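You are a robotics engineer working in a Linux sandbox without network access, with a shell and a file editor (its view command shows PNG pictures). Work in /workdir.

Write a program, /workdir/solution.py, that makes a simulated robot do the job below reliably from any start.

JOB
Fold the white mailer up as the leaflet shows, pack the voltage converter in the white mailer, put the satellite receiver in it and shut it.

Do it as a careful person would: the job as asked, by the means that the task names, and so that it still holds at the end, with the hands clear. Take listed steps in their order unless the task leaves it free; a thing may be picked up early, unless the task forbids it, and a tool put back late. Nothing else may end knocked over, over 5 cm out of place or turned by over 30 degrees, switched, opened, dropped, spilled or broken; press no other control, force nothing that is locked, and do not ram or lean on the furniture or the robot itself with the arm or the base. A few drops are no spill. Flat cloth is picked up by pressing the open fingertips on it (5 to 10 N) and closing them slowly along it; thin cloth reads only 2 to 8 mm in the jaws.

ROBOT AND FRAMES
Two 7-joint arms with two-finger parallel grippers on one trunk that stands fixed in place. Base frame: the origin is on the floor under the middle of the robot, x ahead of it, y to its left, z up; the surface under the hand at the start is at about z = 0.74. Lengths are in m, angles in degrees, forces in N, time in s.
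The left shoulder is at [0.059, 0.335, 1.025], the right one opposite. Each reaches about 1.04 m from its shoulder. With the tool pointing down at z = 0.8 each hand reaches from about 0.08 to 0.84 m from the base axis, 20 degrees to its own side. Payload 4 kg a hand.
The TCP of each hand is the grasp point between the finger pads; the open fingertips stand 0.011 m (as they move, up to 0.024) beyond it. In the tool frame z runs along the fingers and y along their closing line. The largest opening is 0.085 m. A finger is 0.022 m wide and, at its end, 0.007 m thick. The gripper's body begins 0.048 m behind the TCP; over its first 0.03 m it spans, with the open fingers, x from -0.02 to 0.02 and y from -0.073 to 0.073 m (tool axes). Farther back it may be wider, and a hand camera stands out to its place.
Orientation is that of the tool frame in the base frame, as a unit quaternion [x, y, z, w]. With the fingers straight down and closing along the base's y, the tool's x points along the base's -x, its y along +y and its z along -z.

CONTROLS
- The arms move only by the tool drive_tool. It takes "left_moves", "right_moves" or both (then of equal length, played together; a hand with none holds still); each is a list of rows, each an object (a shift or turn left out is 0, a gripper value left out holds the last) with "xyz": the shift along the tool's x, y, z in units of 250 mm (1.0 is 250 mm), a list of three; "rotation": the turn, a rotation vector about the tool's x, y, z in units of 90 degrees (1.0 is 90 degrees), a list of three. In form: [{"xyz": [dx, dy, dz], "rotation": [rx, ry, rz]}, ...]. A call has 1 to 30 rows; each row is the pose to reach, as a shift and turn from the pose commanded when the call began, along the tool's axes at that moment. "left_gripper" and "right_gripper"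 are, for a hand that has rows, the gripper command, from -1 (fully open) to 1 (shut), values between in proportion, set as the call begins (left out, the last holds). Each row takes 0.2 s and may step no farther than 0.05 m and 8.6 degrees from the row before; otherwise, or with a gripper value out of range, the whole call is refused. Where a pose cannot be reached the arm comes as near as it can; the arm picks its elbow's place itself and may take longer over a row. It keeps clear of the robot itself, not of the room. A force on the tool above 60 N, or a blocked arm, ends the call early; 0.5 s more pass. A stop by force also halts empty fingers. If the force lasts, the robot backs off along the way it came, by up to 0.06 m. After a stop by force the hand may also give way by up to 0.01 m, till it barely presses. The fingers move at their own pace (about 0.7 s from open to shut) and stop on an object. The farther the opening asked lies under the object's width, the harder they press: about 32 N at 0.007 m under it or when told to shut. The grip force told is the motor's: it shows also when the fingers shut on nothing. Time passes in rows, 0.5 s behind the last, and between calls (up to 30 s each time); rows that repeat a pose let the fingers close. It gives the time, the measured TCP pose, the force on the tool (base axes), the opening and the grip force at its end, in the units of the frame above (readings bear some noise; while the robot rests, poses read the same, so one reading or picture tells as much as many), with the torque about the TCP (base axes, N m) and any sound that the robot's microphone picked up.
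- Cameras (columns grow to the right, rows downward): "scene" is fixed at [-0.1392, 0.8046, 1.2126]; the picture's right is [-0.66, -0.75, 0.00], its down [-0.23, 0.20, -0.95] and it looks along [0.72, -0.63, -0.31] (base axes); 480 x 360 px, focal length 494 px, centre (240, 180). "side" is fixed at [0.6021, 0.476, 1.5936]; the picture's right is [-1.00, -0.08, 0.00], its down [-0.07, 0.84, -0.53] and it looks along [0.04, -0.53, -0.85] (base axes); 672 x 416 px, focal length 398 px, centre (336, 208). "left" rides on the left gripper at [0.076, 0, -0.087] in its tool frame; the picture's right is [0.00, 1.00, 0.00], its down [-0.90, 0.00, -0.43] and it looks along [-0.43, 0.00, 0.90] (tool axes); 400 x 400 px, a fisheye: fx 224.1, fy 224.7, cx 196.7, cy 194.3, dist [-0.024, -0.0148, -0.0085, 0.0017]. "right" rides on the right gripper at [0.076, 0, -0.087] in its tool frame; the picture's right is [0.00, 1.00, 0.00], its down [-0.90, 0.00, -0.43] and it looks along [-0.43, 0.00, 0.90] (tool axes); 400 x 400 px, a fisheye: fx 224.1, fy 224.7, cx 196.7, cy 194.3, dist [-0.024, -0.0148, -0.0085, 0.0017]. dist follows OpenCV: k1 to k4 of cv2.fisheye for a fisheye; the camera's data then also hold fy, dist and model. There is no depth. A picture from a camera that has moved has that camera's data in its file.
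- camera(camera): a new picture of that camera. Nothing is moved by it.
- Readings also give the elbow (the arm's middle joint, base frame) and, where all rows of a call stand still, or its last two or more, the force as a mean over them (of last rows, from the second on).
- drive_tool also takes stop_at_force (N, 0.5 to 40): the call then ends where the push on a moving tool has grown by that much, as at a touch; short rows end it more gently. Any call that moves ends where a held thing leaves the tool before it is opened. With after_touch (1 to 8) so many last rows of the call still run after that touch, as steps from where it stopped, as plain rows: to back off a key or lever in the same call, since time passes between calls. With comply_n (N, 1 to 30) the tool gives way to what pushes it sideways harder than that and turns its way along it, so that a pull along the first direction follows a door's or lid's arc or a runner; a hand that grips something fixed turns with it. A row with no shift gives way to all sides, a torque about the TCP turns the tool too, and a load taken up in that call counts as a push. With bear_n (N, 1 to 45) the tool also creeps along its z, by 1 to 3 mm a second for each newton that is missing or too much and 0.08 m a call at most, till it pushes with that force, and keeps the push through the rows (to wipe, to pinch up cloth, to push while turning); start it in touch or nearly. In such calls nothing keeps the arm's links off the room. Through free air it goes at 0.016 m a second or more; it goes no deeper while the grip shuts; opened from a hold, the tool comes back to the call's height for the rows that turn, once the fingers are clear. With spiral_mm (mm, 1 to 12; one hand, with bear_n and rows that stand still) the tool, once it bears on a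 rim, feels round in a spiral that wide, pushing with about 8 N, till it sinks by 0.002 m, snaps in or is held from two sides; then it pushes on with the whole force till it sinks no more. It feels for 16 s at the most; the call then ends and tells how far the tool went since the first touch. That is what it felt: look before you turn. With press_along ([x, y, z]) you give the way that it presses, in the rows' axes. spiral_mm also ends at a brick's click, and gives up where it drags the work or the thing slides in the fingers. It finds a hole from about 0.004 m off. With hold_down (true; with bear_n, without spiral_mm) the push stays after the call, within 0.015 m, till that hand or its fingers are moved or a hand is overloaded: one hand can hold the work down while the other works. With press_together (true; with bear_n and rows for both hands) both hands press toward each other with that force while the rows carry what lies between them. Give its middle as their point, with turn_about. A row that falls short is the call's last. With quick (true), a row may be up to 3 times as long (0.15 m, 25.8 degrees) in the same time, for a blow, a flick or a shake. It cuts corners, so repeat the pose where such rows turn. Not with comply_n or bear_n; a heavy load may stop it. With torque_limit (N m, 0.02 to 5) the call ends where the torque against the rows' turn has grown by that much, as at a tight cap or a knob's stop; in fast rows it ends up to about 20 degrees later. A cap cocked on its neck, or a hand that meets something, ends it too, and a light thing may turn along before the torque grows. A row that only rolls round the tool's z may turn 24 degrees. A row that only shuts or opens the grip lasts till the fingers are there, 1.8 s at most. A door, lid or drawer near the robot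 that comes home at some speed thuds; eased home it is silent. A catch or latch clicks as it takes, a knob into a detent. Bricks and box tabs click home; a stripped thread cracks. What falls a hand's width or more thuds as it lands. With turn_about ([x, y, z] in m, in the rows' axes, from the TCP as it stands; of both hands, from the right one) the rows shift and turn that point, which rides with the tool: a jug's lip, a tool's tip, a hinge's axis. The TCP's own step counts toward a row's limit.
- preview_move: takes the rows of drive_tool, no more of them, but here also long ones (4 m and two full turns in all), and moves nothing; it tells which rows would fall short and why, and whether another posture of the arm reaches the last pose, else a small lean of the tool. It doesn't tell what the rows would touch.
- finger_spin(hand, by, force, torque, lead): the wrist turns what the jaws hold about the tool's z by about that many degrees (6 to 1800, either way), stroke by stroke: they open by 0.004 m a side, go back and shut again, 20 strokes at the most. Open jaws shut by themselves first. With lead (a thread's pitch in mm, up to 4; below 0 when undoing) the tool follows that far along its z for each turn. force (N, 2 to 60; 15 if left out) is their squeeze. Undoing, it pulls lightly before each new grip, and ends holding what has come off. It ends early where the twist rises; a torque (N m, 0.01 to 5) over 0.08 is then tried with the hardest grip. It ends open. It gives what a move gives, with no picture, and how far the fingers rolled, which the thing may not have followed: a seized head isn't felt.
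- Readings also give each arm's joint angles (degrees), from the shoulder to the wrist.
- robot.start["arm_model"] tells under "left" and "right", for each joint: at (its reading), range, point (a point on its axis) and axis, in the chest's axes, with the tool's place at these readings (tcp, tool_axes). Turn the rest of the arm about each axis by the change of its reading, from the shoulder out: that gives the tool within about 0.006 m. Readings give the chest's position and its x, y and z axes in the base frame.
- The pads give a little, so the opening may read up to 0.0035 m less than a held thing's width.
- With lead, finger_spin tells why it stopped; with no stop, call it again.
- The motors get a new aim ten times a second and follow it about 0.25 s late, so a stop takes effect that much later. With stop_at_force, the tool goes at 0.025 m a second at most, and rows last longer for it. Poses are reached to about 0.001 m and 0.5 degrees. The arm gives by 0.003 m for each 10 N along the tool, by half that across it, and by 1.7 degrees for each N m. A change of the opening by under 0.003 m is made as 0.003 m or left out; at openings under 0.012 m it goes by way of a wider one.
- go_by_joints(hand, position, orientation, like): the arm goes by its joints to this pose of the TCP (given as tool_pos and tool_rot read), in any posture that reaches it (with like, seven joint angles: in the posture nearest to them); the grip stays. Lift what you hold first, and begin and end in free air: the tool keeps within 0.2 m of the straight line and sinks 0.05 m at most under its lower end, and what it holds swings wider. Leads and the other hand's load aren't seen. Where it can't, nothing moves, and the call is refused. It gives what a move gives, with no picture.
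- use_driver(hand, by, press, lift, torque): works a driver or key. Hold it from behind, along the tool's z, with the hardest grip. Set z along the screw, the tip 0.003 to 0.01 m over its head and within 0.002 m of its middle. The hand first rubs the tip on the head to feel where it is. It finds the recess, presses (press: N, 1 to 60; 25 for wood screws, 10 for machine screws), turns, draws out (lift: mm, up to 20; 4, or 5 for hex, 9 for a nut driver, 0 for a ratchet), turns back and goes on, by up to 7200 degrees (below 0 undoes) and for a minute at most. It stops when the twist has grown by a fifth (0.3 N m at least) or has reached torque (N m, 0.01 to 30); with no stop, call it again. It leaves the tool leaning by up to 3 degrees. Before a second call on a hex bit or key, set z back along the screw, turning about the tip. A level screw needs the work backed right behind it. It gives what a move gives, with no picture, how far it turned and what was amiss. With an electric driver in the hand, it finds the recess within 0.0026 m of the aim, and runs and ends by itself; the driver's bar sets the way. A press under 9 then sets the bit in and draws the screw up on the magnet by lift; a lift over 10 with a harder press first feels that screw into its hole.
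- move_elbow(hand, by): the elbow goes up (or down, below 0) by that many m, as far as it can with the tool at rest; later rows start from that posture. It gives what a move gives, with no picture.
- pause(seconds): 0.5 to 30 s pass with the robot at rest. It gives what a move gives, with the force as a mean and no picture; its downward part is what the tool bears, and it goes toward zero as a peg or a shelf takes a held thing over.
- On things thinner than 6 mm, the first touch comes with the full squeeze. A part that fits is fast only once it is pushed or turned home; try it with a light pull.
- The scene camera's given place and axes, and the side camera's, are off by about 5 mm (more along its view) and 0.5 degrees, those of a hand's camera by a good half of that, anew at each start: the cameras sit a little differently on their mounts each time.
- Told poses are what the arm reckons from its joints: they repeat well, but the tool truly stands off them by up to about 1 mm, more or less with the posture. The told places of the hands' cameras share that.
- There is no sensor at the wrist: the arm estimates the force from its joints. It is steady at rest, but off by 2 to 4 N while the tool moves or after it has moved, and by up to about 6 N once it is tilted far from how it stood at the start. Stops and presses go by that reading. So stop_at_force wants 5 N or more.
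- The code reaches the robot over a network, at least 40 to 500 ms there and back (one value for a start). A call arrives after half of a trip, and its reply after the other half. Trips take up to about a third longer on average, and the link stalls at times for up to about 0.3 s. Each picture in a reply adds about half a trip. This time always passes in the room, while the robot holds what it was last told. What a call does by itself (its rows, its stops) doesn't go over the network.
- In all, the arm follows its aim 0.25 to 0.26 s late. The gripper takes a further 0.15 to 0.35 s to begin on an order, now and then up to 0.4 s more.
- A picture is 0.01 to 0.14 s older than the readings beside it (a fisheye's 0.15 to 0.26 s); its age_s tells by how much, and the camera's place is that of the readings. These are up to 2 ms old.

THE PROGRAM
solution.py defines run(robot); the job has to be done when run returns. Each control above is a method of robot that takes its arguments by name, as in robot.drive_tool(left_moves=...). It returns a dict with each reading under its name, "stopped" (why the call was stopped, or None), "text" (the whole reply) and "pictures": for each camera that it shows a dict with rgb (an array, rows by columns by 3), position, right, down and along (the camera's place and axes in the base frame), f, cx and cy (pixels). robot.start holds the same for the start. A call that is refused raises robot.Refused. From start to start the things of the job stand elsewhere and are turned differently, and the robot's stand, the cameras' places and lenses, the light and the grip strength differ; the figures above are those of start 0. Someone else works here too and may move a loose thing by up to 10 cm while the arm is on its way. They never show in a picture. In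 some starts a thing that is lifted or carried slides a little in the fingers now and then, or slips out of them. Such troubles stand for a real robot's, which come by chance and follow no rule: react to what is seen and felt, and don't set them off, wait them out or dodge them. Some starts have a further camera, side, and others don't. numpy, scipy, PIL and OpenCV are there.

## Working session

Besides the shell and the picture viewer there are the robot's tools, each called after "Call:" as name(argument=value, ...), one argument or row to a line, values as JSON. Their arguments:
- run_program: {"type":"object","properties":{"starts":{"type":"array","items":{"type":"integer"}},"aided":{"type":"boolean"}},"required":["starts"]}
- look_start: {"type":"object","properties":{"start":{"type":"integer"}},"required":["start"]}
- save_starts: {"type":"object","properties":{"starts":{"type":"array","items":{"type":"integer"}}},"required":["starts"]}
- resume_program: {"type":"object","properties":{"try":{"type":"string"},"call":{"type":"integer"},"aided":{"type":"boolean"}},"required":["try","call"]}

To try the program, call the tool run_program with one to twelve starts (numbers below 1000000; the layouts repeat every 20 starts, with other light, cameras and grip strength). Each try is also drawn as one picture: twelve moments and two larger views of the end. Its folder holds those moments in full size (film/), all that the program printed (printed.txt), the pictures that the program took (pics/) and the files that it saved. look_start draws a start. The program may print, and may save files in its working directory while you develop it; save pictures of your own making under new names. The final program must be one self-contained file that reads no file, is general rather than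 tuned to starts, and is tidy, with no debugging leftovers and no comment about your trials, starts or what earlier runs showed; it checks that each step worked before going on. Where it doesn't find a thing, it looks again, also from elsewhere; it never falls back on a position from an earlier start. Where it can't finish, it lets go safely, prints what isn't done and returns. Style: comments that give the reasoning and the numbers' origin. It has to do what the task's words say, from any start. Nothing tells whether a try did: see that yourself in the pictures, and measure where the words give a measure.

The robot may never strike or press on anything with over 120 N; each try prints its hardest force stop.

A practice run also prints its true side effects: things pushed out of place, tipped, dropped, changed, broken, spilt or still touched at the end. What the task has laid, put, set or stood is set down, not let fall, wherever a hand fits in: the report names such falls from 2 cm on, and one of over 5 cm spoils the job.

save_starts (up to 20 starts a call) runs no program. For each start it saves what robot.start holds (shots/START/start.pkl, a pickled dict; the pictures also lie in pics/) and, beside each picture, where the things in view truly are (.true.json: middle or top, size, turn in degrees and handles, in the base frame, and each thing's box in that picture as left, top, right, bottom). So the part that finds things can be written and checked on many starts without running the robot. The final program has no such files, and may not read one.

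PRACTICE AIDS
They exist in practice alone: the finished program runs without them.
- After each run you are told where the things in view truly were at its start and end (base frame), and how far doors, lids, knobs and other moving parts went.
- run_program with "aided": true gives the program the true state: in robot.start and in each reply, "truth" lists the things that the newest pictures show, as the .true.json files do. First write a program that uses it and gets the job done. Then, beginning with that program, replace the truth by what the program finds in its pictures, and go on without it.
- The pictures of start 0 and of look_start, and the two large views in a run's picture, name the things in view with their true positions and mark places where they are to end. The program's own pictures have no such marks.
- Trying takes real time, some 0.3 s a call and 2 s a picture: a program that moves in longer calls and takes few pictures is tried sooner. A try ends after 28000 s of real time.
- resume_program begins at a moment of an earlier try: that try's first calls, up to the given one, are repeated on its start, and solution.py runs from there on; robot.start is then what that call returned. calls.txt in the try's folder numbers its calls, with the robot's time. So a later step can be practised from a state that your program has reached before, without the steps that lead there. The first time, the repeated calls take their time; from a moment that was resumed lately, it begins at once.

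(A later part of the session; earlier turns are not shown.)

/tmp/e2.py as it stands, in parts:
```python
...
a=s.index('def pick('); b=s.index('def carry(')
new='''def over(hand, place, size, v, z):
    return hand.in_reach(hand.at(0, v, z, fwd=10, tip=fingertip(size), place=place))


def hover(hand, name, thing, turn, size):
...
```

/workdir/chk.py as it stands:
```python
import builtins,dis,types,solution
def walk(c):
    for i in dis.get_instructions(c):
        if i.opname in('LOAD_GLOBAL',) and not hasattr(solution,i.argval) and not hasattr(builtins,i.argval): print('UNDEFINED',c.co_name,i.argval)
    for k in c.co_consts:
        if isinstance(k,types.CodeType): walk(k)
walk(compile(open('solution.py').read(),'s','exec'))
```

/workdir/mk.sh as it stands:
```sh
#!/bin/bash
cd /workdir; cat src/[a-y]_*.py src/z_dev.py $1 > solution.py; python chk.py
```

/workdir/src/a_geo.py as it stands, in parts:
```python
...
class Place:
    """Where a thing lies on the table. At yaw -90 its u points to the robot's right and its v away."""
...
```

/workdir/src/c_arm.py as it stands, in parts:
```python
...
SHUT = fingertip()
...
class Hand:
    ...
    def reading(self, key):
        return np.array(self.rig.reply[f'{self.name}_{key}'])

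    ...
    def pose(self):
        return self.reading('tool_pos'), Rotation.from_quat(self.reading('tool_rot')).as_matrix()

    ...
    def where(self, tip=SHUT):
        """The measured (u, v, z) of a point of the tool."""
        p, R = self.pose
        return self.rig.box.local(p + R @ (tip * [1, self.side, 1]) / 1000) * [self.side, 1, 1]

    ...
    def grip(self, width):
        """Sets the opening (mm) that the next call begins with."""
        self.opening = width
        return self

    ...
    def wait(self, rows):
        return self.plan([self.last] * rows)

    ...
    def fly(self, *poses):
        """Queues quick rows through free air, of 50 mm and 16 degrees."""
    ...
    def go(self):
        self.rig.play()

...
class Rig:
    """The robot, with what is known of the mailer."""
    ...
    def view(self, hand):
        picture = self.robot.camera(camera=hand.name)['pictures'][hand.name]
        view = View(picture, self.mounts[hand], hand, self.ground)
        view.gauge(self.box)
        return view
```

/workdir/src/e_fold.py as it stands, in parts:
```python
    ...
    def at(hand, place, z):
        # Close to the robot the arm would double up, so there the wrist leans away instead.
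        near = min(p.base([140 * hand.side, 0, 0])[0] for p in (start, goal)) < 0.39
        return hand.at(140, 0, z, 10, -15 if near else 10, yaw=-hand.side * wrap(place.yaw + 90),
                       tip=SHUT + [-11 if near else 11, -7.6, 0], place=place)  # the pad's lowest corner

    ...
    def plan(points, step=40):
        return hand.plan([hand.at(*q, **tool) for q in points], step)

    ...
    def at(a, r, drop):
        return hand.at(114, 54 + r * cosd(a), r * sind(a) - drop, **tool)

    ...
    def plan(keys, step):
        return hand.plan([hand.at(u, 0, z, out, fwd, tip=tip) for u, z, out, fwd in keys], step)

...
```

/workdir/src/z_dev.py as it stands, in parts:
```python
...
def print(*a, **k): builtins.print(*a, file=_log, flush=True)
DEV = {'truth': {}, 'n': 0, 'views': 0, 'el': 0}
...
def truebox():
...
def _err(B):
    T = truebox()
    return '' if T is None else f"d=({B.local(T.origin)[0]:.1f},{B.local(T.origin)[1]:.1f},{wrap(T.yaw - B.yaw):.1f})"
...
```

```bash
cd /workdir && cat src/c_arm.py; sed -n 1,200p src/a_geo.py
```

```text
# ----------------------------------------------------------------------------------------- arms

class Upset(Exception):
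    """A step went otherwise than planned."""


def fingertip(width=0, finger=0):
    """In the tool's axes: the gripping edge of one fingertip (+1 or -1), or the middle between them.
    The tips stand 11 mm beyond the TCP when open and 24 when shut: they swing on links of 37 by 44 mm."""
    reach = 11 + np.sqrt(37 ** 2 + 44 ** 2 - (37 - (85.3 - width) / 2) ** 2) - 44
    return np.array([0, finger * width / 2, reach])


SHUT = fingertip()
DOWNWARD = np.array([-Y, -X, -Z]).T  # the tool's axes in the mailer's, fingers down and closing along u


class Hand:
    """One arm. Poses are written for the right hand in the mailer's axes, and mirrored for the left.
    Rows are queued first and then played, so that many go into one call."""

    def __init__(self, rig, name, side):
        self.rig, self.name, self.side = rig, name, side
        self.queue, self.opening, self.carrying = [], None, False
        self.aim = self.pose  # the pose last commanded; under load the hand stands off it

    def reading(self, key):
        return np.array(self.rig.reply[f'{self.name}_{key}'])

    @property
    def pose(self):
        return self.reading('tool_pos'), Rotation.from_quat(self.reading('tool_rot')).as_matrix()

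    @property
    def width(self):
        return 1000 * self.reading('grip_width')

    @property
    def load(self):
        """How hard the hand presses down, in N."""
        return self.reading('ft_force')[2]

    @property
    def last(self):
        return self.queue[-1] if self.queue else self.aim

    def at(self, u, v, z, out=0, fwd=0, roll=0, yaw=0, tip=SHUT, place=None):
        """The pose with the point tip of the tool at (u, v, z). The wrist leans outward by out and
        toward the robot by fwd; the camera faces the robot at roll 0, and the other hand at 90."""
        place = place or self.rig.box
        mirror, own = np.array([self.side, 1, 1]), np.array([1, self.side, 1])
        R = rot(Z, yaw) @ rot(X, fwd) @ rot(Y, out) @ rot(Z, -roll) @ DOWNWARD
        R = place.axes @ (mirror[:, None] * R * own)
        return place.base(mirror * [u, v, z]) - R @ (own * tip) / 1000, R

    def where(self, tip=SHUT):
        """The measured (u, v, z) of a point of the tool."""
        p, R = self.pose
        return self.rig.box.local(p + R @ (tip * [1, self.side, 1]) / 1000) * [self.side, 1, 1]

    def in_reach(self, pose):
        """Leans a pose about the fingertips till the arm is neither stretched nor doubled up. By the arm's
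        model the wrist is 0.334 m behind the tips, and at most 0.735 m from the shoulder."""
        p, R = pose
        shoulder, tips = np.array([0.059, -0.335 * self.side, 1.025]), p + R @ SHUT / 1000
        for lean in sorted(range(-30, 40, 2), key=abs):
            leaned = rot(unit(np.cross(tips - shoulder, Z)), lean) @ R
            if 0.31 < np.linalg.norm(tips - 0.334 * leaned[:, 2] - shoulder) < 0.715:
                break
        return tips - leaned @ SHUT / 1000, leaned

    def bearing(self, R):
        """The roll of an orientation, counted the way round that the last joint can take (-60 to 300)."""
        x = swing(R[:, 2], -Z).apply(R[:, 0])
        return wrap(np.degrees(np.arctan2(x[1] * self.side, -x[0])) - 120) + 120

    def grip(self, width):
        """Sets the opening (mm) that the next call begins with."""
        self.opening = width
        return self

    def plan(self, poses, step=40):
        """Queues straight moves through the poses. A row takes 0.2 s and may go 50 mm and 8.6 degrees;
        here it goes step mm and 8 degrees at most, so step sets the speed."""
        for p, R in poses:
            p0, R0 = self.last
            turn = turn_between(R0, R)
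            rows = max(np.linalg.norm(p - p0) * 1000 / step, np.degrees(np.linalg.norm(turn)) / 8)
            n = max(1, int(np.ceil(rows - 1e-6)))
            self.queue += [(p0 + (p - p0) * k / n, R0 @ Rotation.from_rotvec(turn * k / n).as_matrix())
                           for k in range(1, n + 1)]
        return self

    def wait(self, rows):
        return self.plan([self.last] * rows)

    def lift(self, mm, step=30):
        p, R = self.last
        return self.plan([(p + Z * mm / 1000, R)], step)

    def fly(self, *poses):
        """Queues quick rows through free air, of 50 mm and 16 degrees."""
        for p, R in poses:
            p0, R0 = self.last
            lean = swing(R0[:, 2], R[:, 2])
            roll = np.degrees(turn_between(lean.as_matrix() @ R0, R)[2])
            wanted = (self.bearing(R) - self.bearing(R0)) * self.side
            roll = wanted + wrap(roll - wanted)
            rows = max(np.linalg.norm(p - p0) / 0.05, np.hypot(np.degrees(lean.magnitude()), roll) / 16)
            n = int(np.ceil(rows - 1e-6))
            self.queue += [(p0 + (p - p0) * k / n, (lean ** (k / n)).as_matrix() @ R0 @ rot(Z, roll * k / n))
                           for k in range(1, n + 1)]
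        self.rig.quick = bool(self.queue) or self.rig.quick
        return self

    def go(self):
        self.rig.play()

    def feel(self, pose):
        """Moves slowly toward a pose and tells whether something was touched on the way. The force
        reading is off by up to 6 N, so a touch is 10."""
        self.go()
        self.plan([pose], 5)
        return self.rig.play(stop_at_force=10)

    def go_like(self, pose, joints):
        """Goes through free air by the joints, which also settles where the elbow is."""
        p, R = pose
        try:
            self.rig.call('go_by_joints', hand=self.name, position=p.tolist(),
                          orientation=Rotation.from_matrix(R).as_quat().tolist(), like=[float(q) for q in joints])
        except Upset:
            self.fly(pose).go()
        else:
            self.aim = pose
            self.rig.true_up([self])


class Rig:
    """The robot, with what is known of the mailer."""

    def __init__(self, robot):
        self.robot, self.reply = robot, robot.start
        self.left, self.right = self.hands = Hand(self, 'left', -1), Hand(self, 'right', 1)
        self.quick = False  # whether the queued rows are quick ones
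        self.mounts = {hand: np.zeros(6) for hand in self.hands}
        self.box, self.angles = SQUARE, {}  # the mailer's place and its hinges; SQUARE only aims the first look
        self.ground, self.views = None, []  # the free table, and the pictures of the last look
        self.clicks = 0  # tabs heard to click home on the side wall in hand
        self.tries = 0  # how often the present step has failed
        self.slot = 0  # u of the place in the box for the device in hand

    def other(self, hand):
        return self.left if hand is self.right else self.right

    def call(self, control, **arguments):
        try:
            self.reply = getattr(self.robot, control)(**arguments)
        except self.robot.Refused as refusal:
            raise Upset(f'a move was refused: {refusal}')
        self.clicks += sum(line.count('click') for line in self.reply['text'].splitlines() if line.startswith('heard'))

    def play(self, **options):
        """Plays both hands' queues together, 30 rows to a call. Tells whether they ended at an awaited touch."""
        quick, self.quick = self.quick, False
        while any(hand.queue for hand in self.hands):
            n = min(30, max(len(hand.queue) for hand in self.hands))
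            arguments, moving = {'quick': True} if quick else dict(options), {}
            for hand in self.hands:
                if not hand.queue:
                    continue
                poses, (p0, R0) = (hand.queue + [hand.last] * n)[:n], hand.aim
                arguments[hand.name + '_moves'] = [{'xyz': (R0.T @ (p - p0) / 0.25).tolist(),
                                                    'rotation': (turn_between(R0, R) / (np.pi / 2)).tolist()}
                                                   for p, R in poses]
                if hand.opening is not None:
                    arguments[hand.name + '_gripper'], hand.opening = 1 - 2 * hand.opening / 85, None
                moving[hand] = poses
            self.call('drive_tool', **arguments)
            stopped = self.reply['stopped']
            # Fingers that slide off a wall count as having lost a load; then the remaining rows go on.
            halted = stopped and ('left the tool' not in stopped or any(hand.carrying for hand in self.hands))
            for hand, poses in moving.items():
                rest, hand.queue, hand.aim = hand.queue, [], hand.pose if stopped else poses[-1]
                if not stopped:
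                    hand.queue = rest[n:]
                elif not halted:
                    hand.plan(rest[np.argmin([np.linalg.norm(p - hand.aim[0]) for p, _ in poses]):], 20)
            if halted and not options:
                raise Upset(stopped)
            if halted:
                return True
            if quick and not any(hand.queue for hand in self.hands):
                self.true_up(moving)
        return False

    def true_up(self, hands):
        """In free air a hand reaches its aim to 1 mm and 0.5 degrees. If it is off by about twice that,
        a row fell short, and the rows after it would all be off too: count again from where it is."""
        for hand in hands:
            (p, R), aim = hand.pose, hand.aim
            if np.linalg.norm(p - aim[0]) > 0.002 or np.linalg.norm(turn_between(R, aim[1])) > 0.015:
                hand.aim = p, R
                hand.plan([aim])
        self.play()

    def view(self, hand):
        picture = self.robot.camera(camera=hand.name)['pictures'][hand.name]
        view = View(picture, self.mounts[hand], hand, self.ground)
        view.gauge(self.box)
        return view
"""Folds a white mailer from its flat blank, packs two devices in it and shuts it.

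The order is the leaflet's: front and back wall up, the four ears in, each side wall rolled over its
ears till its tabs click into the floor, converter and receiver in, wings and tuck flap bent, lid shut.

Two properties of the card shape every move. A crease springs back to a good half of the angle it was
bent to, so panels are overbent: about 135 degrees for a wall, 170 for an ear or a wing. And the blank
weighs next to nothing, so one hand pins it to the table while the other folds.

After each step both hand cameras look, and a model of the hinged panels is fitted to their pictures.
That tells where the mailer lies now and whether the step worked; if it did not, it is done again.

Places on the mailer or on a device are (u, v, z) in mm, places in the base frame are in m, and all
angles are in degrees. On the mailer, the origin is on the table under the middle of its floor, u runs
toward the right side wall and v toward the lid.
"""
from contextlib import suppress
from functools import partial

import cv2
import numpy as np
from scipy.optimize import least_squares
from scipy.spatial.transform import Rotation

# ------------------------------------------------------------------------------------- geometry

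TABLE = 0.74  # height of the table top, as given with the robot
X, Y, Z = np.eye(3)


def sind(a):
    return np.sin(np.radians(a))


def cosd(a):
    return np.cos(np.radians(a))


def unit(v):
    return v / np.linalg.norm(v, axis=-1, keepdims=True)


def rot(axis, degrees):
    return Rotation.from_rotvec(np.asarray(axis) * np.radians(degrees)).as_matrix()


def turn_between(a, b):
    """The turn from orientation a to b, as a rotation vector in a's axes."""
    return Rotation.from_matrix(a.T @ b).as_rotvec()


def swing(a, b):
    """The shortest turn from direction a to b."""
    axis = np.cross(a, b)
    size = np.linalg.norm(axis)
    return Rotation.from_rotvec(axis / max(size, 1e-9) * np.arctan2(size, a @ b))


def wrap(degrees, period=360):
    return (degrees + period / 2) % period - period / 2


class Place:
    """Where a thing lies on the table. At yaw -90 its u points to the robot's right and its v away."""

    def __init__(self, x, y, yaw):
        self.x, self.y, self.yaw = x, y, yaw
        self.origin = np.array([x, y, TABLE])
        self.axes = rot(Z, yaw)

    def base(self, q):
        return self.origin + np.asarray(q, float) @ self.axes.T / 1000

    def local(self, p):
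        return (p - self.origin) @ self.axes * 1000

    def shifted(self, u, v, turn=0):
        return Place(*self.base([u, v, 0])[:2], self.yaw + turn)

    def toward(self, other, part):
        x, y, _ = self.origin + (other.origin - self.origin) * part
        return Place(x, y, self.yaw + wrap(other.yaw - self.yaw) * part)

    def near(self, other, mm, degrees):
        return (np.linalg.norm(self.local(other.origin)) < mm
                and abs(wrap(self.yaw - other.yaw)) < degrees)


# ----------------------------------------------------------------------------- the mailer's model

CARD = 3.0  # thickness of the card
WALL = 90.3  # u of the middle of a finished side wall, between the outer wall (93.4) and the inner (86.7)


def panel_table():
    """name: (parent, a point on the hinge, the hinge's axis, outline), as measured on the flat blank.
    Folded, the box is 187 by 108 mm and its walls are 61 mm high."""
    def both_sides(half):
        return half + [(-u, v) for u, v in reversed(half)]

    panels = {
        'floor': (None, (0, 0), X, both_sides([(93.4, -54), (93.4, 54)])),
        'front': ('floor', (0, -54), -X, both_sides([(5, -106), (12, -114.5), (90, -114.5), (90, -54)])),
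        'back': ('floor', (0, 54), X, both_sides([(90, 54), (90, 115)])),
        'lid': ('back', (0, 115), X, both_sides([(82, 115), (82, 219.5)])),
        'flap': ('lid', (0, 219.5), X, both_sides([(77, 219.5), (77, 255), (71, 268), (58, 274)])),
    }
    tabs = [(u, v + middle) for middle in (-28, 28) for u, v in ((219, -11), (222.8, -9), (222.8, 9), (219, 11))]
    ear = [(90, 57), (139, 57), (139, 97), (115, 112), (90, 112)]
    for side, s in (('right', 1), ('left', -1)):
        for name, parent, outline in (
                ('outer', 'floor', [(93.4, -54), (154.3, -54), (154.3, 54), (93.4, 54)]),
                ('top', side + ' outer', [(154.3, -52), (161, -52), (161, 52), (154.3, 52)]),
                ('inner', side + ' top', [(161, -51), (219, -48)] + tabs + [(219, 48), (161, 51)]),
                ('front ear', 'front', [(u, -v) for u, v in ear]),
                ('back ear', 'back', ear),
                ('wing', 'lid', [(82, 117), (95, 120), (110, 130), (123, 144), (134, 160), (134, 194), (82, 212)])):
            panels[f'{side} {name}'] = (parent, (s * outline[0][0], 0), -s * Y, [(s * u, v) for u, v in outline])
    return panels


PANELS = panel_table()


def folded(angles):
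    """name: (corners, normal) of each panel's middle plane, with the hinges at these angles."""
    frames, shape = {None: (np.eye(3), np.zeros(3))}, {}
    for name, (parent, point, axis, outline) in PANELS.items():
        R0, t0 = frames[parent]
        R, hinge = rot(axis, angles.get(name, 0)), np.array([*point, CARD / 2])
        R, t = frames[name] = R0 @ R, R0 @ (hinge - R @ hinge) + t0
        shape[name] = np.c_[outline, np.full(len(outline), CARD / 2)] @ R.T + t, R[:, 2]
    return shape


def settled(angles):
    """The panels whose place is sure: those lying flat, and the walls once a side wall holds them.
    The rest hang on sprung creases, and so does the lid as soon as the back wall has lifted it."""
    sure = {None}
    for name, (parent, *_) in PANELS.items():
        walled = angles.get(name) == 90 and name.split()[-1] in ('front', 'back', 'outer', 'top')
        if parent in sure and (walled or not angles.get(name)) and not (name == 'lid' and angles.get('back')):
            sure.add(name)
    return sure
```

```bash
cd /workdir && cat src/z_dev.py | head -90; grep -nE "LBE|LFE|==" runs/089_start107/log.txt | cut -c1-200 | head -50
```

```text
# ---------------------------------------------------------------- development only
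import builtins, pickle, os, time, traceback
_log = open('log.txt', 'w')
def print(*a, **k): builtins.print(*a, file=_log, flush=True)
DEV = {'truth': {}, 'n': 0, 'views': 0, 'el': 0}
def _see(reply):
    for t in reply.get('truth') or []: DEV['truth'][t['name']] = dict(t, n=DEV['n'])
_REF = {'front wall': (0, -54), 'back wall': (0, 54), 'right outer wall': (93.4, 0), 'left outer wall': (-93.4, 0)}
_FLAT = {'front wall': (0, -84.3), 'back wall': (0, 84.5), 'lid': (0, 167), 'tuck flap': (0, 246.7)}
for _n, _s in (('right', 1), ('left', -1)):
    _FLAT.update({_n + ' outer wall': (_s * 123.8, 0), _n + ' wall top': (_s * 157.6, 0), _n + ' inner wall': (_s * 191, 0)})
def truebox():
    a = []; b = []; y0 = None
    for t in DEV['truth'].values():
        if t['n'] != DEV['n']: continue
        n = t['name'][13:]
        if t['name'] == 'white mailer': a.append((0, 0)); b.append(t['centre'][:2]); y0 = t['yaw']
        if n in _REF: a.append(_REF[n]); b.append(t['pivot'][:2])
        if n in _FLAT and abs(t['centre'][2] - 0.7415) < 0.0015: a.append(_FLAT[n]); b.append(t['centre'][:2])
    if not a or (len(a) < 3 and y0 is None): return None
    a = np.array(a) / 1000; b = np.array(b); A = a - a.mean(0); B = b - b.mean(0)
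    y = np.degrees(np.arctan2((A[:, 0] * B[:, 1] - A[:, 1] * B[:, 0]).sum(), (A * B).sum())) if len(a) > 2 else y0
    return Place(*(b.mean(0) - rot(Z, y)[:2, :2] @ a.mean(0)), y)
def _err(B):
    T = truebox()
    return '' if T is None else f"d=({B.local(T.origin)[0]:.1f},{B.local(T.origin)[1]:.1f},{wrap(T.yaw - B.yaw):.1f})"
_shown = {}
def _angles():
    out = []
    for t in DEV['truth'].values():
        if 'now' in t and abs(t['now'] - _shown.get(t['name'], 0)) > 2.5:
            _shown[t['name']] = t['now']; out.append(''.join(w[0] for w in t['name'].split()[2:]).upper() + f"={t['now']:.0f}")
    m = DEV['truth'].get('white mailer')
    if m and m['tilt']: out.append(f"tilt{m['tilt']}")
    return ' '.join(out)
def note(hand, text, tip=SHUT):
    rig = DEV['rig']; s = f"[{DEV['n']}/{DEV['views'] - 1}] {rig.reply['time_s']:.0f}s {text}"
    if hand:
        f = rig.box.axes.T @ hand.reading('ft_force') * [hand.side, 1, 1]
        s += f" {hand.name[0].upper()}({','.join(f'{x:.1f}' for x in hand.where(tip))}) F({','.join(f'{x:.0f}' for x in f)}) w{hand.width:.1f} o{rig.other(hand).load:.0f}"
    print(s, _err(rig.box), _angles())
_call, _view, _run, _init, _true = Rig.call, Rig.view, run, Rig.__init__, Rig.true_up
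def call(self, control, **k):
    before = {n: np.array(t['centre']) for n, t in DEV['truth'].items() if n in ('white mailer', *DEVICES)}
    was = {t['name']: t['now'] for t in DEV['truth'].values() if 'now' in t}, [h.width for h in self.hands]
    _call(self, control, **k); DEV['n'] += 1; _see(self.reply); r = self.reply
    for n, c in before.items():
        t = DEV['truth'][n]; d = np.linalg.norm(np.array(t['centre']) - c)
        if t['n'] != DEV['n'] or d < 0.012: continue
        if n == 'white mailer' and min(np.linalg.norm(self.box.origin[:2] - t['centre'][:2]), np.linalg.norm(sum(h.pose[0][:2] for h in self.hands) / 2 - t['centre'][:2])) < 0.02: continue
        if n != 'white mailer' and (min(np.linalg.norm(h.pose[0] - t['centre']) for h in self.hands) < 0.03 or np.linalg.norm(self.box.origin[:2] - t['centre'][:2]) < 0.06): continue
        print(f"  MOVED [{DEV['n']}] {n} {c} -> {t['centre']} {t['yaw']} hands {r['left_tool_pos']} {r['right_tool_pos']}")
    if r['stopped']: print(f"  STOP [{DEV['n']}]", r['stopped'][:160], r['left_ft_force'], r['right_ft_force'])
    for l in r['text'].split('\n'):
        if 'out of reach' in l or 'short by' in l or l.startswith('heard'): print(f"  > [{DEV['n']}]", l[:200], *([r['left_joint angles'], r['right_joint angles']] if 'heard' not in l else []))
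    if r['right_elbow'][1] < min(-0.37, DEV['el'] - 0.005) and DEV['n'] > 2: DEV['el'] = r['right_elbow'][1]; print(f"  ELBOW [{DEV['n']}]", r['right_elbow'])
    if control != 'drive_tool' and VERBOSE: print(f"  {control} [{DEV['n']}] {r['time_s']}", np.round(r['left_joint angles']).tolist(), np.round(r['right_joint angles']).tolist(), r['right_elbow'])
    pickle.dump(dict(box=(self.box.x, self.box.y, self.box.yaw), angles=self.angles, mounts=[self.mounts[h] for h in self.hands], aims=[h.aim for h in self.hands], q=[r['left_joint angles'], r['right_joint angles']], F=[r['left_ft_force'], r['right_ft_force']], n=DEV['n'], control=control, args=k, was=was, widths=[h.width for h in self.hands]), DEV['trace']); DEV['trace'].flush()
def view(self, hand):
    class Spy:
        def camera(_, **k):
            r = robot.camera(**k); DEV['n'] += 1; _see(r); return r
    robot, self.robot = self.robot, Spy()
    try: v = _view(self, hand)
    finally: self.robot = robot
    T = truebox()
    pickle.dump(dict(picture=v.picture, mount=self.mounts[hand], hand=hand.name, box=(self.box.x, self.box.y, self.box.yaw), angles=dict(self.angles), true=T and (T.x, T.y, T.yaw), truth=DEV['truth'], n=DEV['n']), open(f"view{DEV['views']:02d}.pkl", 'wb'))
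    DEV['views'] += 1
    return v
def true_up(self, hands):
    for h in hands:
        e = np.linalg.norm(h.pose[0] - h.aim[0]) * 1000, np.degrees(np.linalg.norm(turn_between(h.pose[1], h.aim[1])))
        if e[0] > 2 or e[1] > 0.85: print(f"  OFF [{DEV['n']}] {h.name} {e[0]:.1f} mm {e[1]:.1f} deg")
    _true(self, hands)
def init(self, robot):
    _init(self, robot); DEV['rig'] = self; DEV['trace'] = open('trace.pkl', 'wb'); _see(robot.start)
Rig.call, Rig.view, Rig.__init__, Rig.true_up = call, view, init, true_up
def dev_err(name, P):
    t = DEV['truth'][name]; q = P.local(np.array(t['centre']))
    return f"e=({q[0]:.0f},{q[1]:.0f},{q[2]:.0f},{wrap(t['yaw'] - 90 - P.yaw, 180):.0f})"
def run(robot):
    try: _run(robot)
    except Exception: print(traceback.format_exc()[-700:])
    note(None, 'END')
USE_TRUTH = True
VERBOSE = False
1:[0/-1] 0s == find the mailer d=(-18.8,5.6,16.5) 
3:[7/3] 9s == measure it d=(-4.8,2.5,0.0) 
11:[30/13] 44s == fold up the front wall d=(-0.7,0.0,-0.0) 
18:[44/16] 80s == raise the back wall d=(-0.3,-0.1,-0.0) 
27:[60/19] 128s == crease it d=(-0.5,0.1,-0.0) 
32:[71/22] 154s == fold in the right ears d=(-0.6,0.3,-0.0) 
41:[88/25] 191s == fold in the left ears d=(-0.0,0.1,-0.0) 
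43:[97/26] 210s ear top L(54.0,53.2,28.3) F(-1,-0,0) w0.0 o44 d=(-0.7,0.6,-0.0) BW=55 LBE=170
44:[101/26] 220s ear top L(55.4,-51.2,29.4) F(-0,1,-0) w0.0 o44 d=(-0.9,0.7,0.0) LFE=172 LBE=87
45:[105/28] 226s look 297 d=(-0.3,0.2,-0.1) before d=(-0.6,0.6,-0.0) LFE=88
48:[106/28] 229s == lock the right side wall d=(-0.3,0.2,-0.1) 
55:[125/31] 275s ears L(87.7,6.5,47.9) F(-0,-1,8) w21.7 o1 d=(-0.4,0.4,0.1) FW=92 BW=90 LFE=92 LBE=91
65:[153/34] 331s look 309 d=(-0.5,-0.9,-0.5) before d=(0.6,2.2,-0.4) LFE=89 LBE=87
68:[154/34] 334s == lock the left side wall d=(-0.5,-0.9,-0.5) 
82:[190/36] 418s seated L(87.6,-0.3,64.9) F(4,-6,34) w0.0 o8 d=(-1.0,-0.3,0.3) LBE=90 LWT=94 LIW=86
86:[198/38] 430s == pack the voltage converter d=(-1.2,-1.2,0.2) 
99:[223/45] 471s == pack the satellite receiver d=(-1.0,-0.7,-0.3) 
112:[248/52] 509s == fold in the left wing d=(-1.3,-0.6,-0.2) 
118:[266/55] 543s == fold in the right wing d=(-1.2,-1.0,0.1) 
124:[284/58] 579s == fold the tuck flap d=(-0.9,-0.9,0.3) 
130:[300/61] 612s == shut the lid d=(-0.6,-1.6,-0.0) 
```

```bash
cd /workdir && ls runs/088_start107/pics | grep png | tr '\n' ' '; echo; grep -n camera runs/088_start107/calls.txt | tr '\n' ';' | cut -c1-1500; echo; cat sheet.py; sed -n 100,165p runs/088_start107/calls.txt | awk '{printf "%s:%s ", $1,$2}'
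```

```text
000_left.png 000_right.png 000_scene.png 000_side.png 004_left.png 005_right.png 007_left.png 008_right.png 015_left.png 016_right.png 024_left.png 025_right.png 029_left.png 030_right.png 032_left.png 033_right.png 036_left.png 037_right.png 043_right.png 055_left.png 056_right.png 062_right.png 078_left.png 079_right.png 085_right.png 092_left.png 093_right.png 100_right.png 112_left.png 113_right.png 120_left.png 132_left.png 133_right.png 140_right.png 150_left.png 151_right.png 174_left.png 189_left.png 190_right.png 192_left.png 194_right.png 202_left.png 212_left.png 216_left.png 217_right.png 219_left.png 220_right.png 229_left.png 240_left.png 244_left.png 245_right.png 247_left.png 248_right.png 257_left.png 268_left.png 272_left.png 273_right.png 275_left.png 276_right.png 285_left.png 296_left.png 300_left.png 301_right.png 303_left.png 304_right.png 
3:3 6.8 s camera;4:4 7.2 s camera;6:6 9.2 s camera;7:7 9.6 s camera;12:12 21.4 s camera;13:13 21.8 s camera;19:19 32.9 s camera;20:20 33.4 s camera;23:23 38.4 s camera;24:24 38.8 s camera;26:26 41.0 s camera;27:27 41.4 s camera;29:29 43.8 s camera;30:30 44.1 s camera;35:35 52.1 s camera;43:43 79.7 s camera;44:44 80.1 s camera;49:49 88.1 s camera;60:60 129.6 s camera;61:61 130.0 s camera;66:66 137.4 s camera;71:71 154.5 s camera;72:72 154.9 s camera;78:78 163.0 s camera;88:88 190.3 s camera;89:89 190.8 s camera;95:95 199.2 s camera;105:105 225.7 s camera;106:106 226.1 s camera;112:112 235.0 s camera;120:120 263.7 s camera;121:121 264.1 s camera;141:141 300.4 s camera;155:155 328.8 s camera;156:156 329.2 s camera;158:158 330.9 s camera;159:159 331.3 s camera;167:167 344.4 s camera;175:175 370.4 s camera;179:179 377.0 s camera;180:180 377.4 s camera;182:182 379.2 s camera;183:183 379.6 s camera;191:191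 391.3 s camera;201:201 420.1 s camera;205:205 427.1 s camera;206:206 427.5 s camera;208:208 429.3 s camera;209:209 429.7 s camera;217:217 442.4 s camera;227:227 471.1 s camera;231:231 478.0 s camera;232:232 478.4 s camera;234:234 480.2 s camera;235:235 480.6 s camera;243:243 493.7 s camera;253:253 522.4 s camera;257:257 529.5 s camera;258:258 529.9 s camera;260:260 531.7 s camera;261:261 532.1 s camera;

import sys,glob,cv2,numpy as np
fs=sorted(glob.glob(f'/workdir/runs/{sys.argv[1]}/pics/*.png')); ims=[]
for i in sys.argv[2:]:
    im=cv2.resize(cv2.imread(fs[int(i)]),(400,400)); cv2.putText(im,fs[int(i)].split('/')[-1],(5,15),0,0.5,(0,255,255),1); ims.append(im)
while len(ims)%3: ims.append(ims[0]*0)
cv2.imwrite('/workdir/v/a.png',np.vstack([np.hstack(ims[i:i+3]) for i in range(0,len(ims),3)]))
100:213.6 101:216.2 102:220.6 103:222.9 104:225.5 105:225.7 106:226.1 107:228.4 108:230.5 109:232.4 110:233.8 111:234.8 112:235.0 113:237.2 114:241.0 115:246.7 116:254.3 117:256.0 118:260.0 119:263.4 120:263.7 121:264.1 122:265.7 123:267.7 124:269.2 125:270.4 126:271.6 127:273.6 128:275.2 129:282.0 130:284.2 131:285.5 132:286.9 133:288.3 134:289.6 135:291.5 136:293.3 137:294.7 138:296.1 139:297.4 140:300.1 141:300.4 142:302.5 143:307.3 144:309.1 145:310.4 146:311.8 147:314.1 148:316.7 149:319.3 150:320.6 151:321.8 152:324.0 153:325.5 154:328.5 155:328.8 156:329.2 157:330.7 158:330.9 159:331.3 160:332.8 161:335.6 162:337.5 163:339.5 164:340.6 165:342.0 
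```

```bash
cd /workdir && python - <<'E'
import glob
fs=sorted(glob.glob('runs/088_start107/pics/*.png'))
for i,f in enumerate(fs): 
    if 26<i<46: print(i,f.split('/')[-1],end='; ')
E
python sheet.py 088_start107 30 31 33 36 37 38 39 41 42
```

```text
27 100_right.png; 28 112_left.png; 29 113_right.png; 30 120_left.png; 31 132_left.png; 32 133_right.png; 33 140_right.png; 34 150_left.png; 35 151_right.png; 36 174_left.png; 37 189_left.png; 38 190_right.png; 39 192_left.png; 40 194_right.png; 41 202_left.png; 42 212_left.png; 43 216_left.png; 44 217_right.png; 45 219_left.png; 
```

View /workdir/v/a.png

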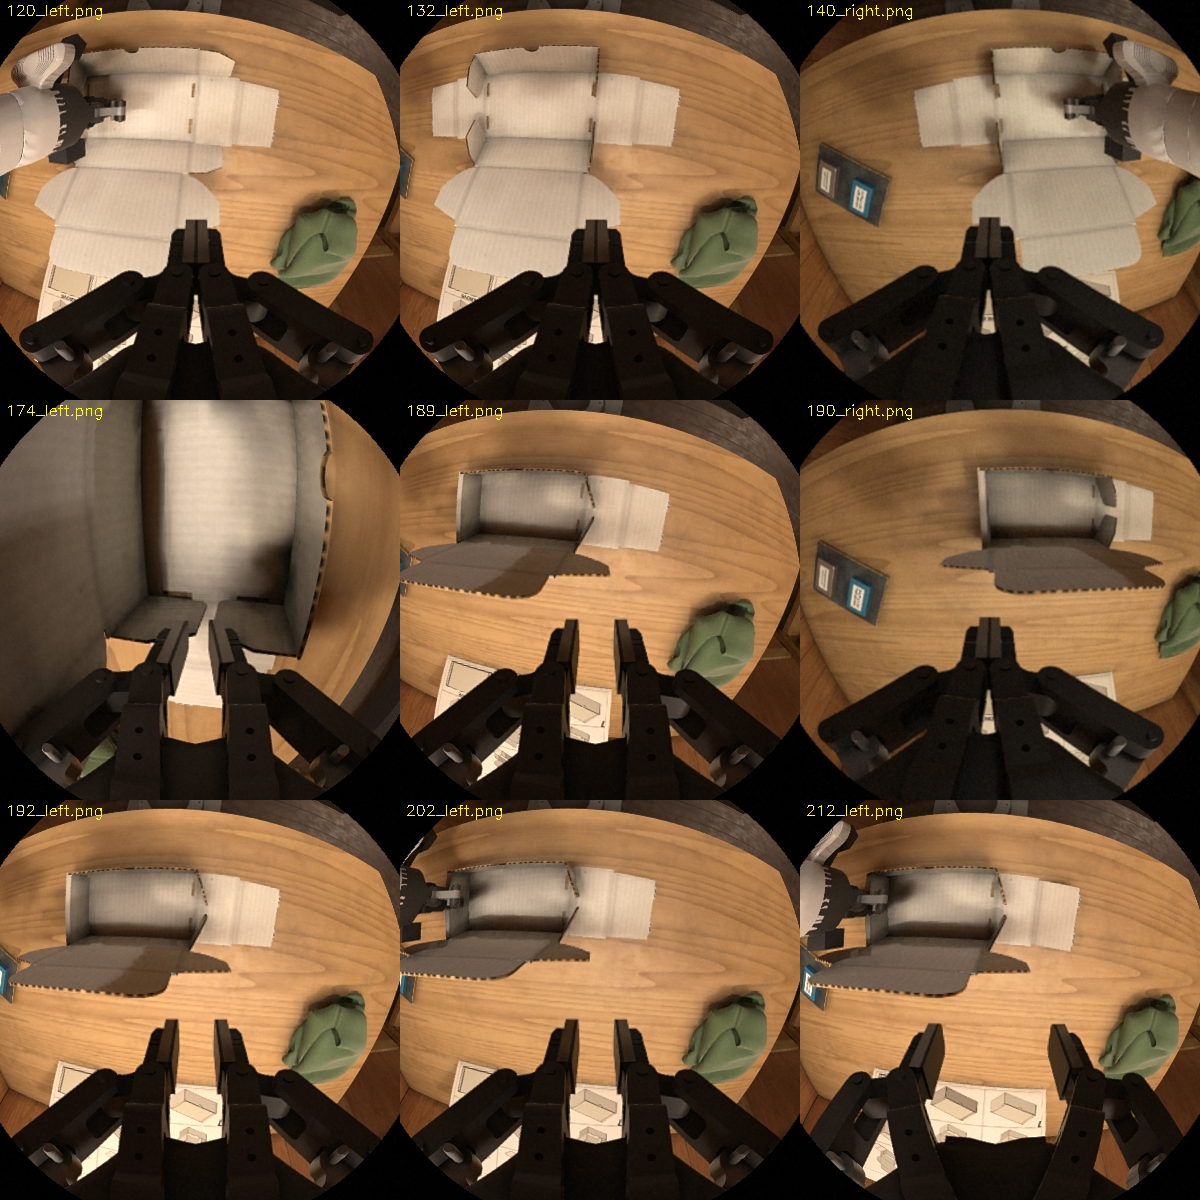

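```bash
cd /workdir && for d in runs/087_* runs/086_* runs/085_*; do [ -f $d/log.txt ] && echo "$d: $(awk '/== lock the right/{f=1} /== pack the volt/{f=0} f' $d/log.txt | grep -oE '(LBE|LFE|FW|BW)=[0-9-]+|== lock the left' | tr '\n' ' ')"; done 2>/dev/null | cut -c1-220
cat > /tmp/p.py <<'E'
def _run(robot):
    rig=Rig(robot)
    for h in rig.hands: rig.view(h)
    builtins.print({k[13:]:t['now'] for k,t in DEV['truth'].items() if 'now' in t})
    T=truebox(); builtins.print(T and (T.x,T.y,T.yaw), [ (np.round(h.pose[0],4), h.reading('ft_force'), h.width) for h in rig.hands])
E
./mk.sh /tmp/p.py
```

```text
runs/087_start49: FW=62 BW=55 FW=70 BW=68 FW=78 BW=77 FW=92 LBE=88 BW=89 LFE=89 LFE=86 LBE=85 == lock the left LFE=90 LBE=90 
runs/087_start58: BW=57 FW=64 BW=70 FW=72 BW=78 FW=80 BW=89 FW=92 LBE=93 LFE=92 LBE=97 LFE=94 LBE=93 LFE=88 LBE=90 LBE=81 LFE=83 == lock the left LFE=89 LBE=90 
runs/087_start61: FW=62 BW=69 FW=70 BW=78 FW=78 LBE=90 BW=88 LFE=92 FW=92 LBE=86 LFE=88 == lock the left LBE=90 
runs/087_start65: BW=58 FW=62 BW=70 FW=72 BW=82 FW=82 LBE=90 BW=90 LFE=92 FW=92 LBE=87 LFE=89 == lock the left LBE=90 
runs/087_start67: FW=62 BW=58 FW=71 BW=70 FW=78 BW=77 FW=92 BW=88 LBE=89 LFE=90 LFE=87 LBE=86 == lock the left LFE=90 LBE=90 
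runs/087_start69: FW=62 BW=55 FW=70 BW=69 FW=77 BW=76 FW=92 LFE=89 BW=88 LBE=89 LFE=86 LBE=85 == lock the left LFE=90 LFE=86 LFE=90 LBE=90 
runs/087_start70: BW=58 FW=64 BW=71 FW=72 BW=77 FW=78 BW=89 LBE=91 FW=92 LFE=90 LFE=86 LBE=88 == lock the left LFE=90 
runs/087_start74: BW=57 FW=62 BW=69 FW=70 BW=76 FW=77 BW=87 LFE=90 FW=92 LBE=92 LBE=88 LFE=87 == lock the left LFE=90 
runs/087_start76: FW=63 BW=57 FW=72 BW=72 FW=80 BW=81 FW=91 LBE=90 BW=90 FW=86 LBE=86 LFE=83 FW=88 BW=88 == lock the left LFE=88 LBE=89 
runs/087_start79: FW=63 BW=58 FW=70 BW=69 FW=79 BW=78 FW=92 BW=91 LBE=91 LFE=92 LFE=86 LBE=87 == lock the left LFE=89 LBE=90 
runs/086_start74: 
runs/085_start74: 
```

Call:
resume_program(
  try="088_start107",
  call=156,
  aided=true,
)

```text
start 107: the program ran to its end; ended at 330 s after 2 calls; force stops 0; side effects: none; picture: runs/095_start107/film.png
truly, at the start (base frame, m): white mailer middle [0.466, 0.104, 0.741], turned -74.0 degrees; voltage converter middle [0.559, -0.351, 0.761], turned -30.0 degrees; white mailer inside top [0.469, 0.105, 0.743], turned -74.0 degrees; satellite receiver middle [0.605, -0.269, 0.761], turned -30.0 degrees; small work board middle [0.582, -0.31, 0.746], turned -30.0 degrees; white mailer right inner wall middle [0.52, -0.079, 0.741], turned to 0.0 degrees (shut 90.0, open 0.0); white mailer front wall middle [0.385, 0.08, 0.741], turned to 0.0 degrees (shut 90.0, open 0.0); white mailer back wall middle [0.547, 0.128, 0.741], turned to -0.0 degrees (shut 90.0, open 0.0); white mailer right wall top middle [0.51, -0.048, 0.741], turned to 0.0 degrees (shut 90.0, open 0.0); white mailer left outer wall middle [0.43, 0.223, 0.741], turned to -0.0 degrees (shut 90.0, open 0.0); white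 mailer left front ear middle [0.354, 0.189, 0.741], turned to -0.0 degrees (shut 90.0, open 0.0); white mailer right outer wall middle [0.501, -0.015, 0.741], turned to -0.0 degrees (shut 90.0, open 0.0); white mailer right front ear middle [0.418, -0.029, 0.741], turned to -0.0 degrees (shut 90.0, open 0.0); white mailer left back ear middle [0.513, 0.236, 0.741], turned to 0.0 degrees (shut 90.0, open 0.0); white mailer left wall top middle [0.421, 0.255, 0.741], turned to 0.0 degrees (shut 90.0, open 0.0); white mailer right back ear middle [0.578, 0.018, 0.741], turned to 0.0 degrees (shut 90.0, open 0.0)
truly, at the end (base frame, m): white mailer middle [0.467, 0.072, 0.741], turned -89.0 degrees; voltage converter middle [0.559, -0.351, 0.761], turned -30.0 degrees; white mailer inside top [0.471, 0.072, 0.743], turned -89.0 degrees; satellite receiver middle [0.605, -0.269, 0.761], turned -30.0 degrees; white mailer tuck flap middle [0.516, 0.072, 0.934], turned to -0.0 degrees (shut 90.0, open 0.0); white mailer left lid wing middle [0.519, 0.177, 0.855], turned to -0.2 degrees (shut 90.0, open 0.0); white mailer right lid wing middle [0.521, -0.032, 0.855], turned to 1.4 degrees (shut 90.0, open 0.0); white mailer lid middle [0.52, 0.072, 0.855], turned to 5.0 degrees (shut 90.0, open 0.0); white mailer right wall top middle [0.468, -0.018, 0.802], turned to 93.9 degrees (shut 90.0, open 0.0); white mailer left back ear middle [0.499, 0.171, 0.771], turned to 67.3 degrees (shut 90.0, open 0.0); white mailer right back ear middle [0.499, -0.018, 0.771], turned to 89.5 degrees (shut 90.0, open 0.0); white mailer right inner wall middle [0.468, -0.015, 0.772], turned to 85.4 degrees (shut 90.0, open 0.0); white mailer right outer wall middle [0.468, -0.022, 0.772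], turned to 89.6 degrees (shut 90.0, open 0.0); white mailer back wall middle [0.522, 0.072, 0.772], turned to 88.3 degrees (shut 90.0, open 0.0); white mailer left front ear middle [0.435, 0.17, 0.77], turned to 68.9 degrees (shut 90.0, open 0.0); white mailer right front ear middle [0.439, -0.019, 0.77], turned to 89.5 degrees (shut 90.0, open 0.0)
truly, parts that move: white mailer right inner wall turns from 90 (shut) to 0 (open) degrees: 0 at the start, 0 to 110.7 on the way, 85.4 at the end; white mailer front wall turns from 90 (shut) to 0 (open) degrees: 0 at the start, 0 to 134.5 on the way, 91.2 at the end; white mailer back wall turns from 90 (shut) to 0 (open) degrees: -0 at the start, -0 to 90.2 on the way, 88.3 at the end; white mailer right wall top turns from 90 (shut) to 0 (open) degrees: 0 at the start, 0 to 98.2 on the way, 93.9 at the end; white mailer left outer wall turns from 90 (shut) to 0 (open) degrees: -0 at the start, -0 to 6.3 on the way, 6.3 at the end; white mailer left front ear turns from 90 (shut) to 0 (open) degrees: -0 at the start, -0.6 to 171.9 on the way, 68.9 at the end; white mailer right outer wall turns from 90 (shut) to 0 (open) degrees: -0 at the start, -0 to 101 on the way, 89.6 at the end; white mailer right front ear turns from 90 (shut) to 0 (open) degrees: -0 at the start, -0.6 to 171.4 on the way, 89.5 at the end
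{'tuck flap': -0.0, 'left lid wing': -0.2, 'right lid wing': 1.4, 'lid': 5.0, 'right wall top': 93.9, 'left back ear': 67.3, 'right back ear': 89.5, 'right inner wall': 85.4, 'right outer wall': 89.6, 'back wall': 88.3, 'left front ear': 68.9, 'right front ear': 89.5}
(np.float64(0.4670417132204034), np.float64(0.07162956507893906), np.float64(-89.46185208381857)) [(array([0.5143, 0.1922, 1.0089]), array([-1.5, -1.4, -1.4]), np.float64(20.1)), (array([ 0.5265, -0.0077,  1.0096]), array([0.2, 2.1, 2.4]), np.float64(0.0))]
```

```bash
cd /workdir && python - <<'E'
import cv2,numpy as np
ims=[]
for n,(x,y) in (('189_left',(150,40)),('190_right',(250,40)),('174_left',(120,170))):
    im=cv2.imread(f'runs/088_start107/pics/{n}.png')[y:y+150,x:x+150]
    ims.append(cv2.resize(im,(450,450),interpolation=cv2.INTER_CUBIC))
cv2.imwrite('v/a.png',np.hstack(ims))
E
ls runs/088_start107/film runs/095_start107/film
```

```text
runs/088_start107/film:
00_0s.png
01_26s.png
02_49s.png
03_79s.png
04_113s.png
05_146s.png
06_184s.png
07_228s.png
08_282s.png
09_350s.png
10_434s.png
11_534s.png

runs/095_start107/film:
00_0s.png
01_19s.png
02_38s.png
03_61s.png
04_84s.png
05_113s.png
06_137s.png
07_163s.png
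08_194s.png
09_241s.png
10_282s.png
11_330s.png
```

View /workdir/v/a.png

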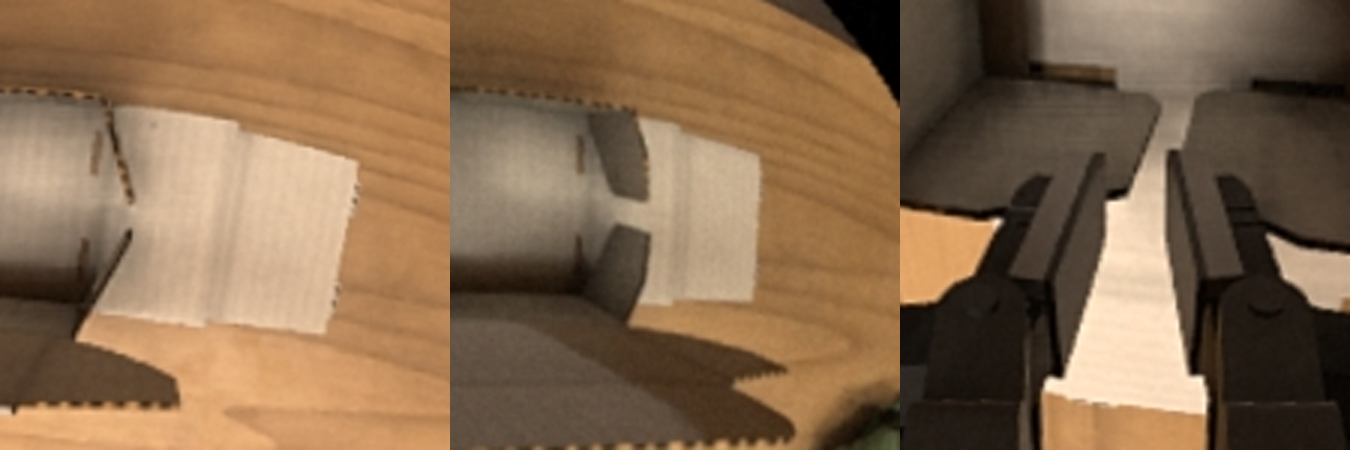

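```bash
cd /workdir && cat > /tmp/p.py <<'E'
def show(text,h,tip=SHUT):
    T=DEV['truth']
    builtins.print(text, np.round(h.where(tip),1), h.reading('ft_force'), {k[18:]:(t['now'],DEV['n']-t['n']) for k,t in T.items() if 'now' in t and 'left' in k and 'wing' not in k}, _err(DEV['rig'].box))
def _run(robot):
    rig=Rig(robot); rig.box=Place(0.46,0.03,-90)
    h=rig.left; rig.view(h); show('start',h)
    h.grip(0).fly(h.at(135,0,110,5,15)).go(); show('above',h)
    h.plan([h.at(135,0,25,5,15)],20).go()
    for u in (105,96,88,80):
        h.plan([h.at(u,0,25,5,15)],8).wait(2).go(); show(f'in {u}',h)
        h.plan([h.at(130,0,25,5,15)],8).wait(2).go(); show('back',h)
    rig.view(h)
E
./mk.sh /tmp/p.py
```

```text
(no output)
```

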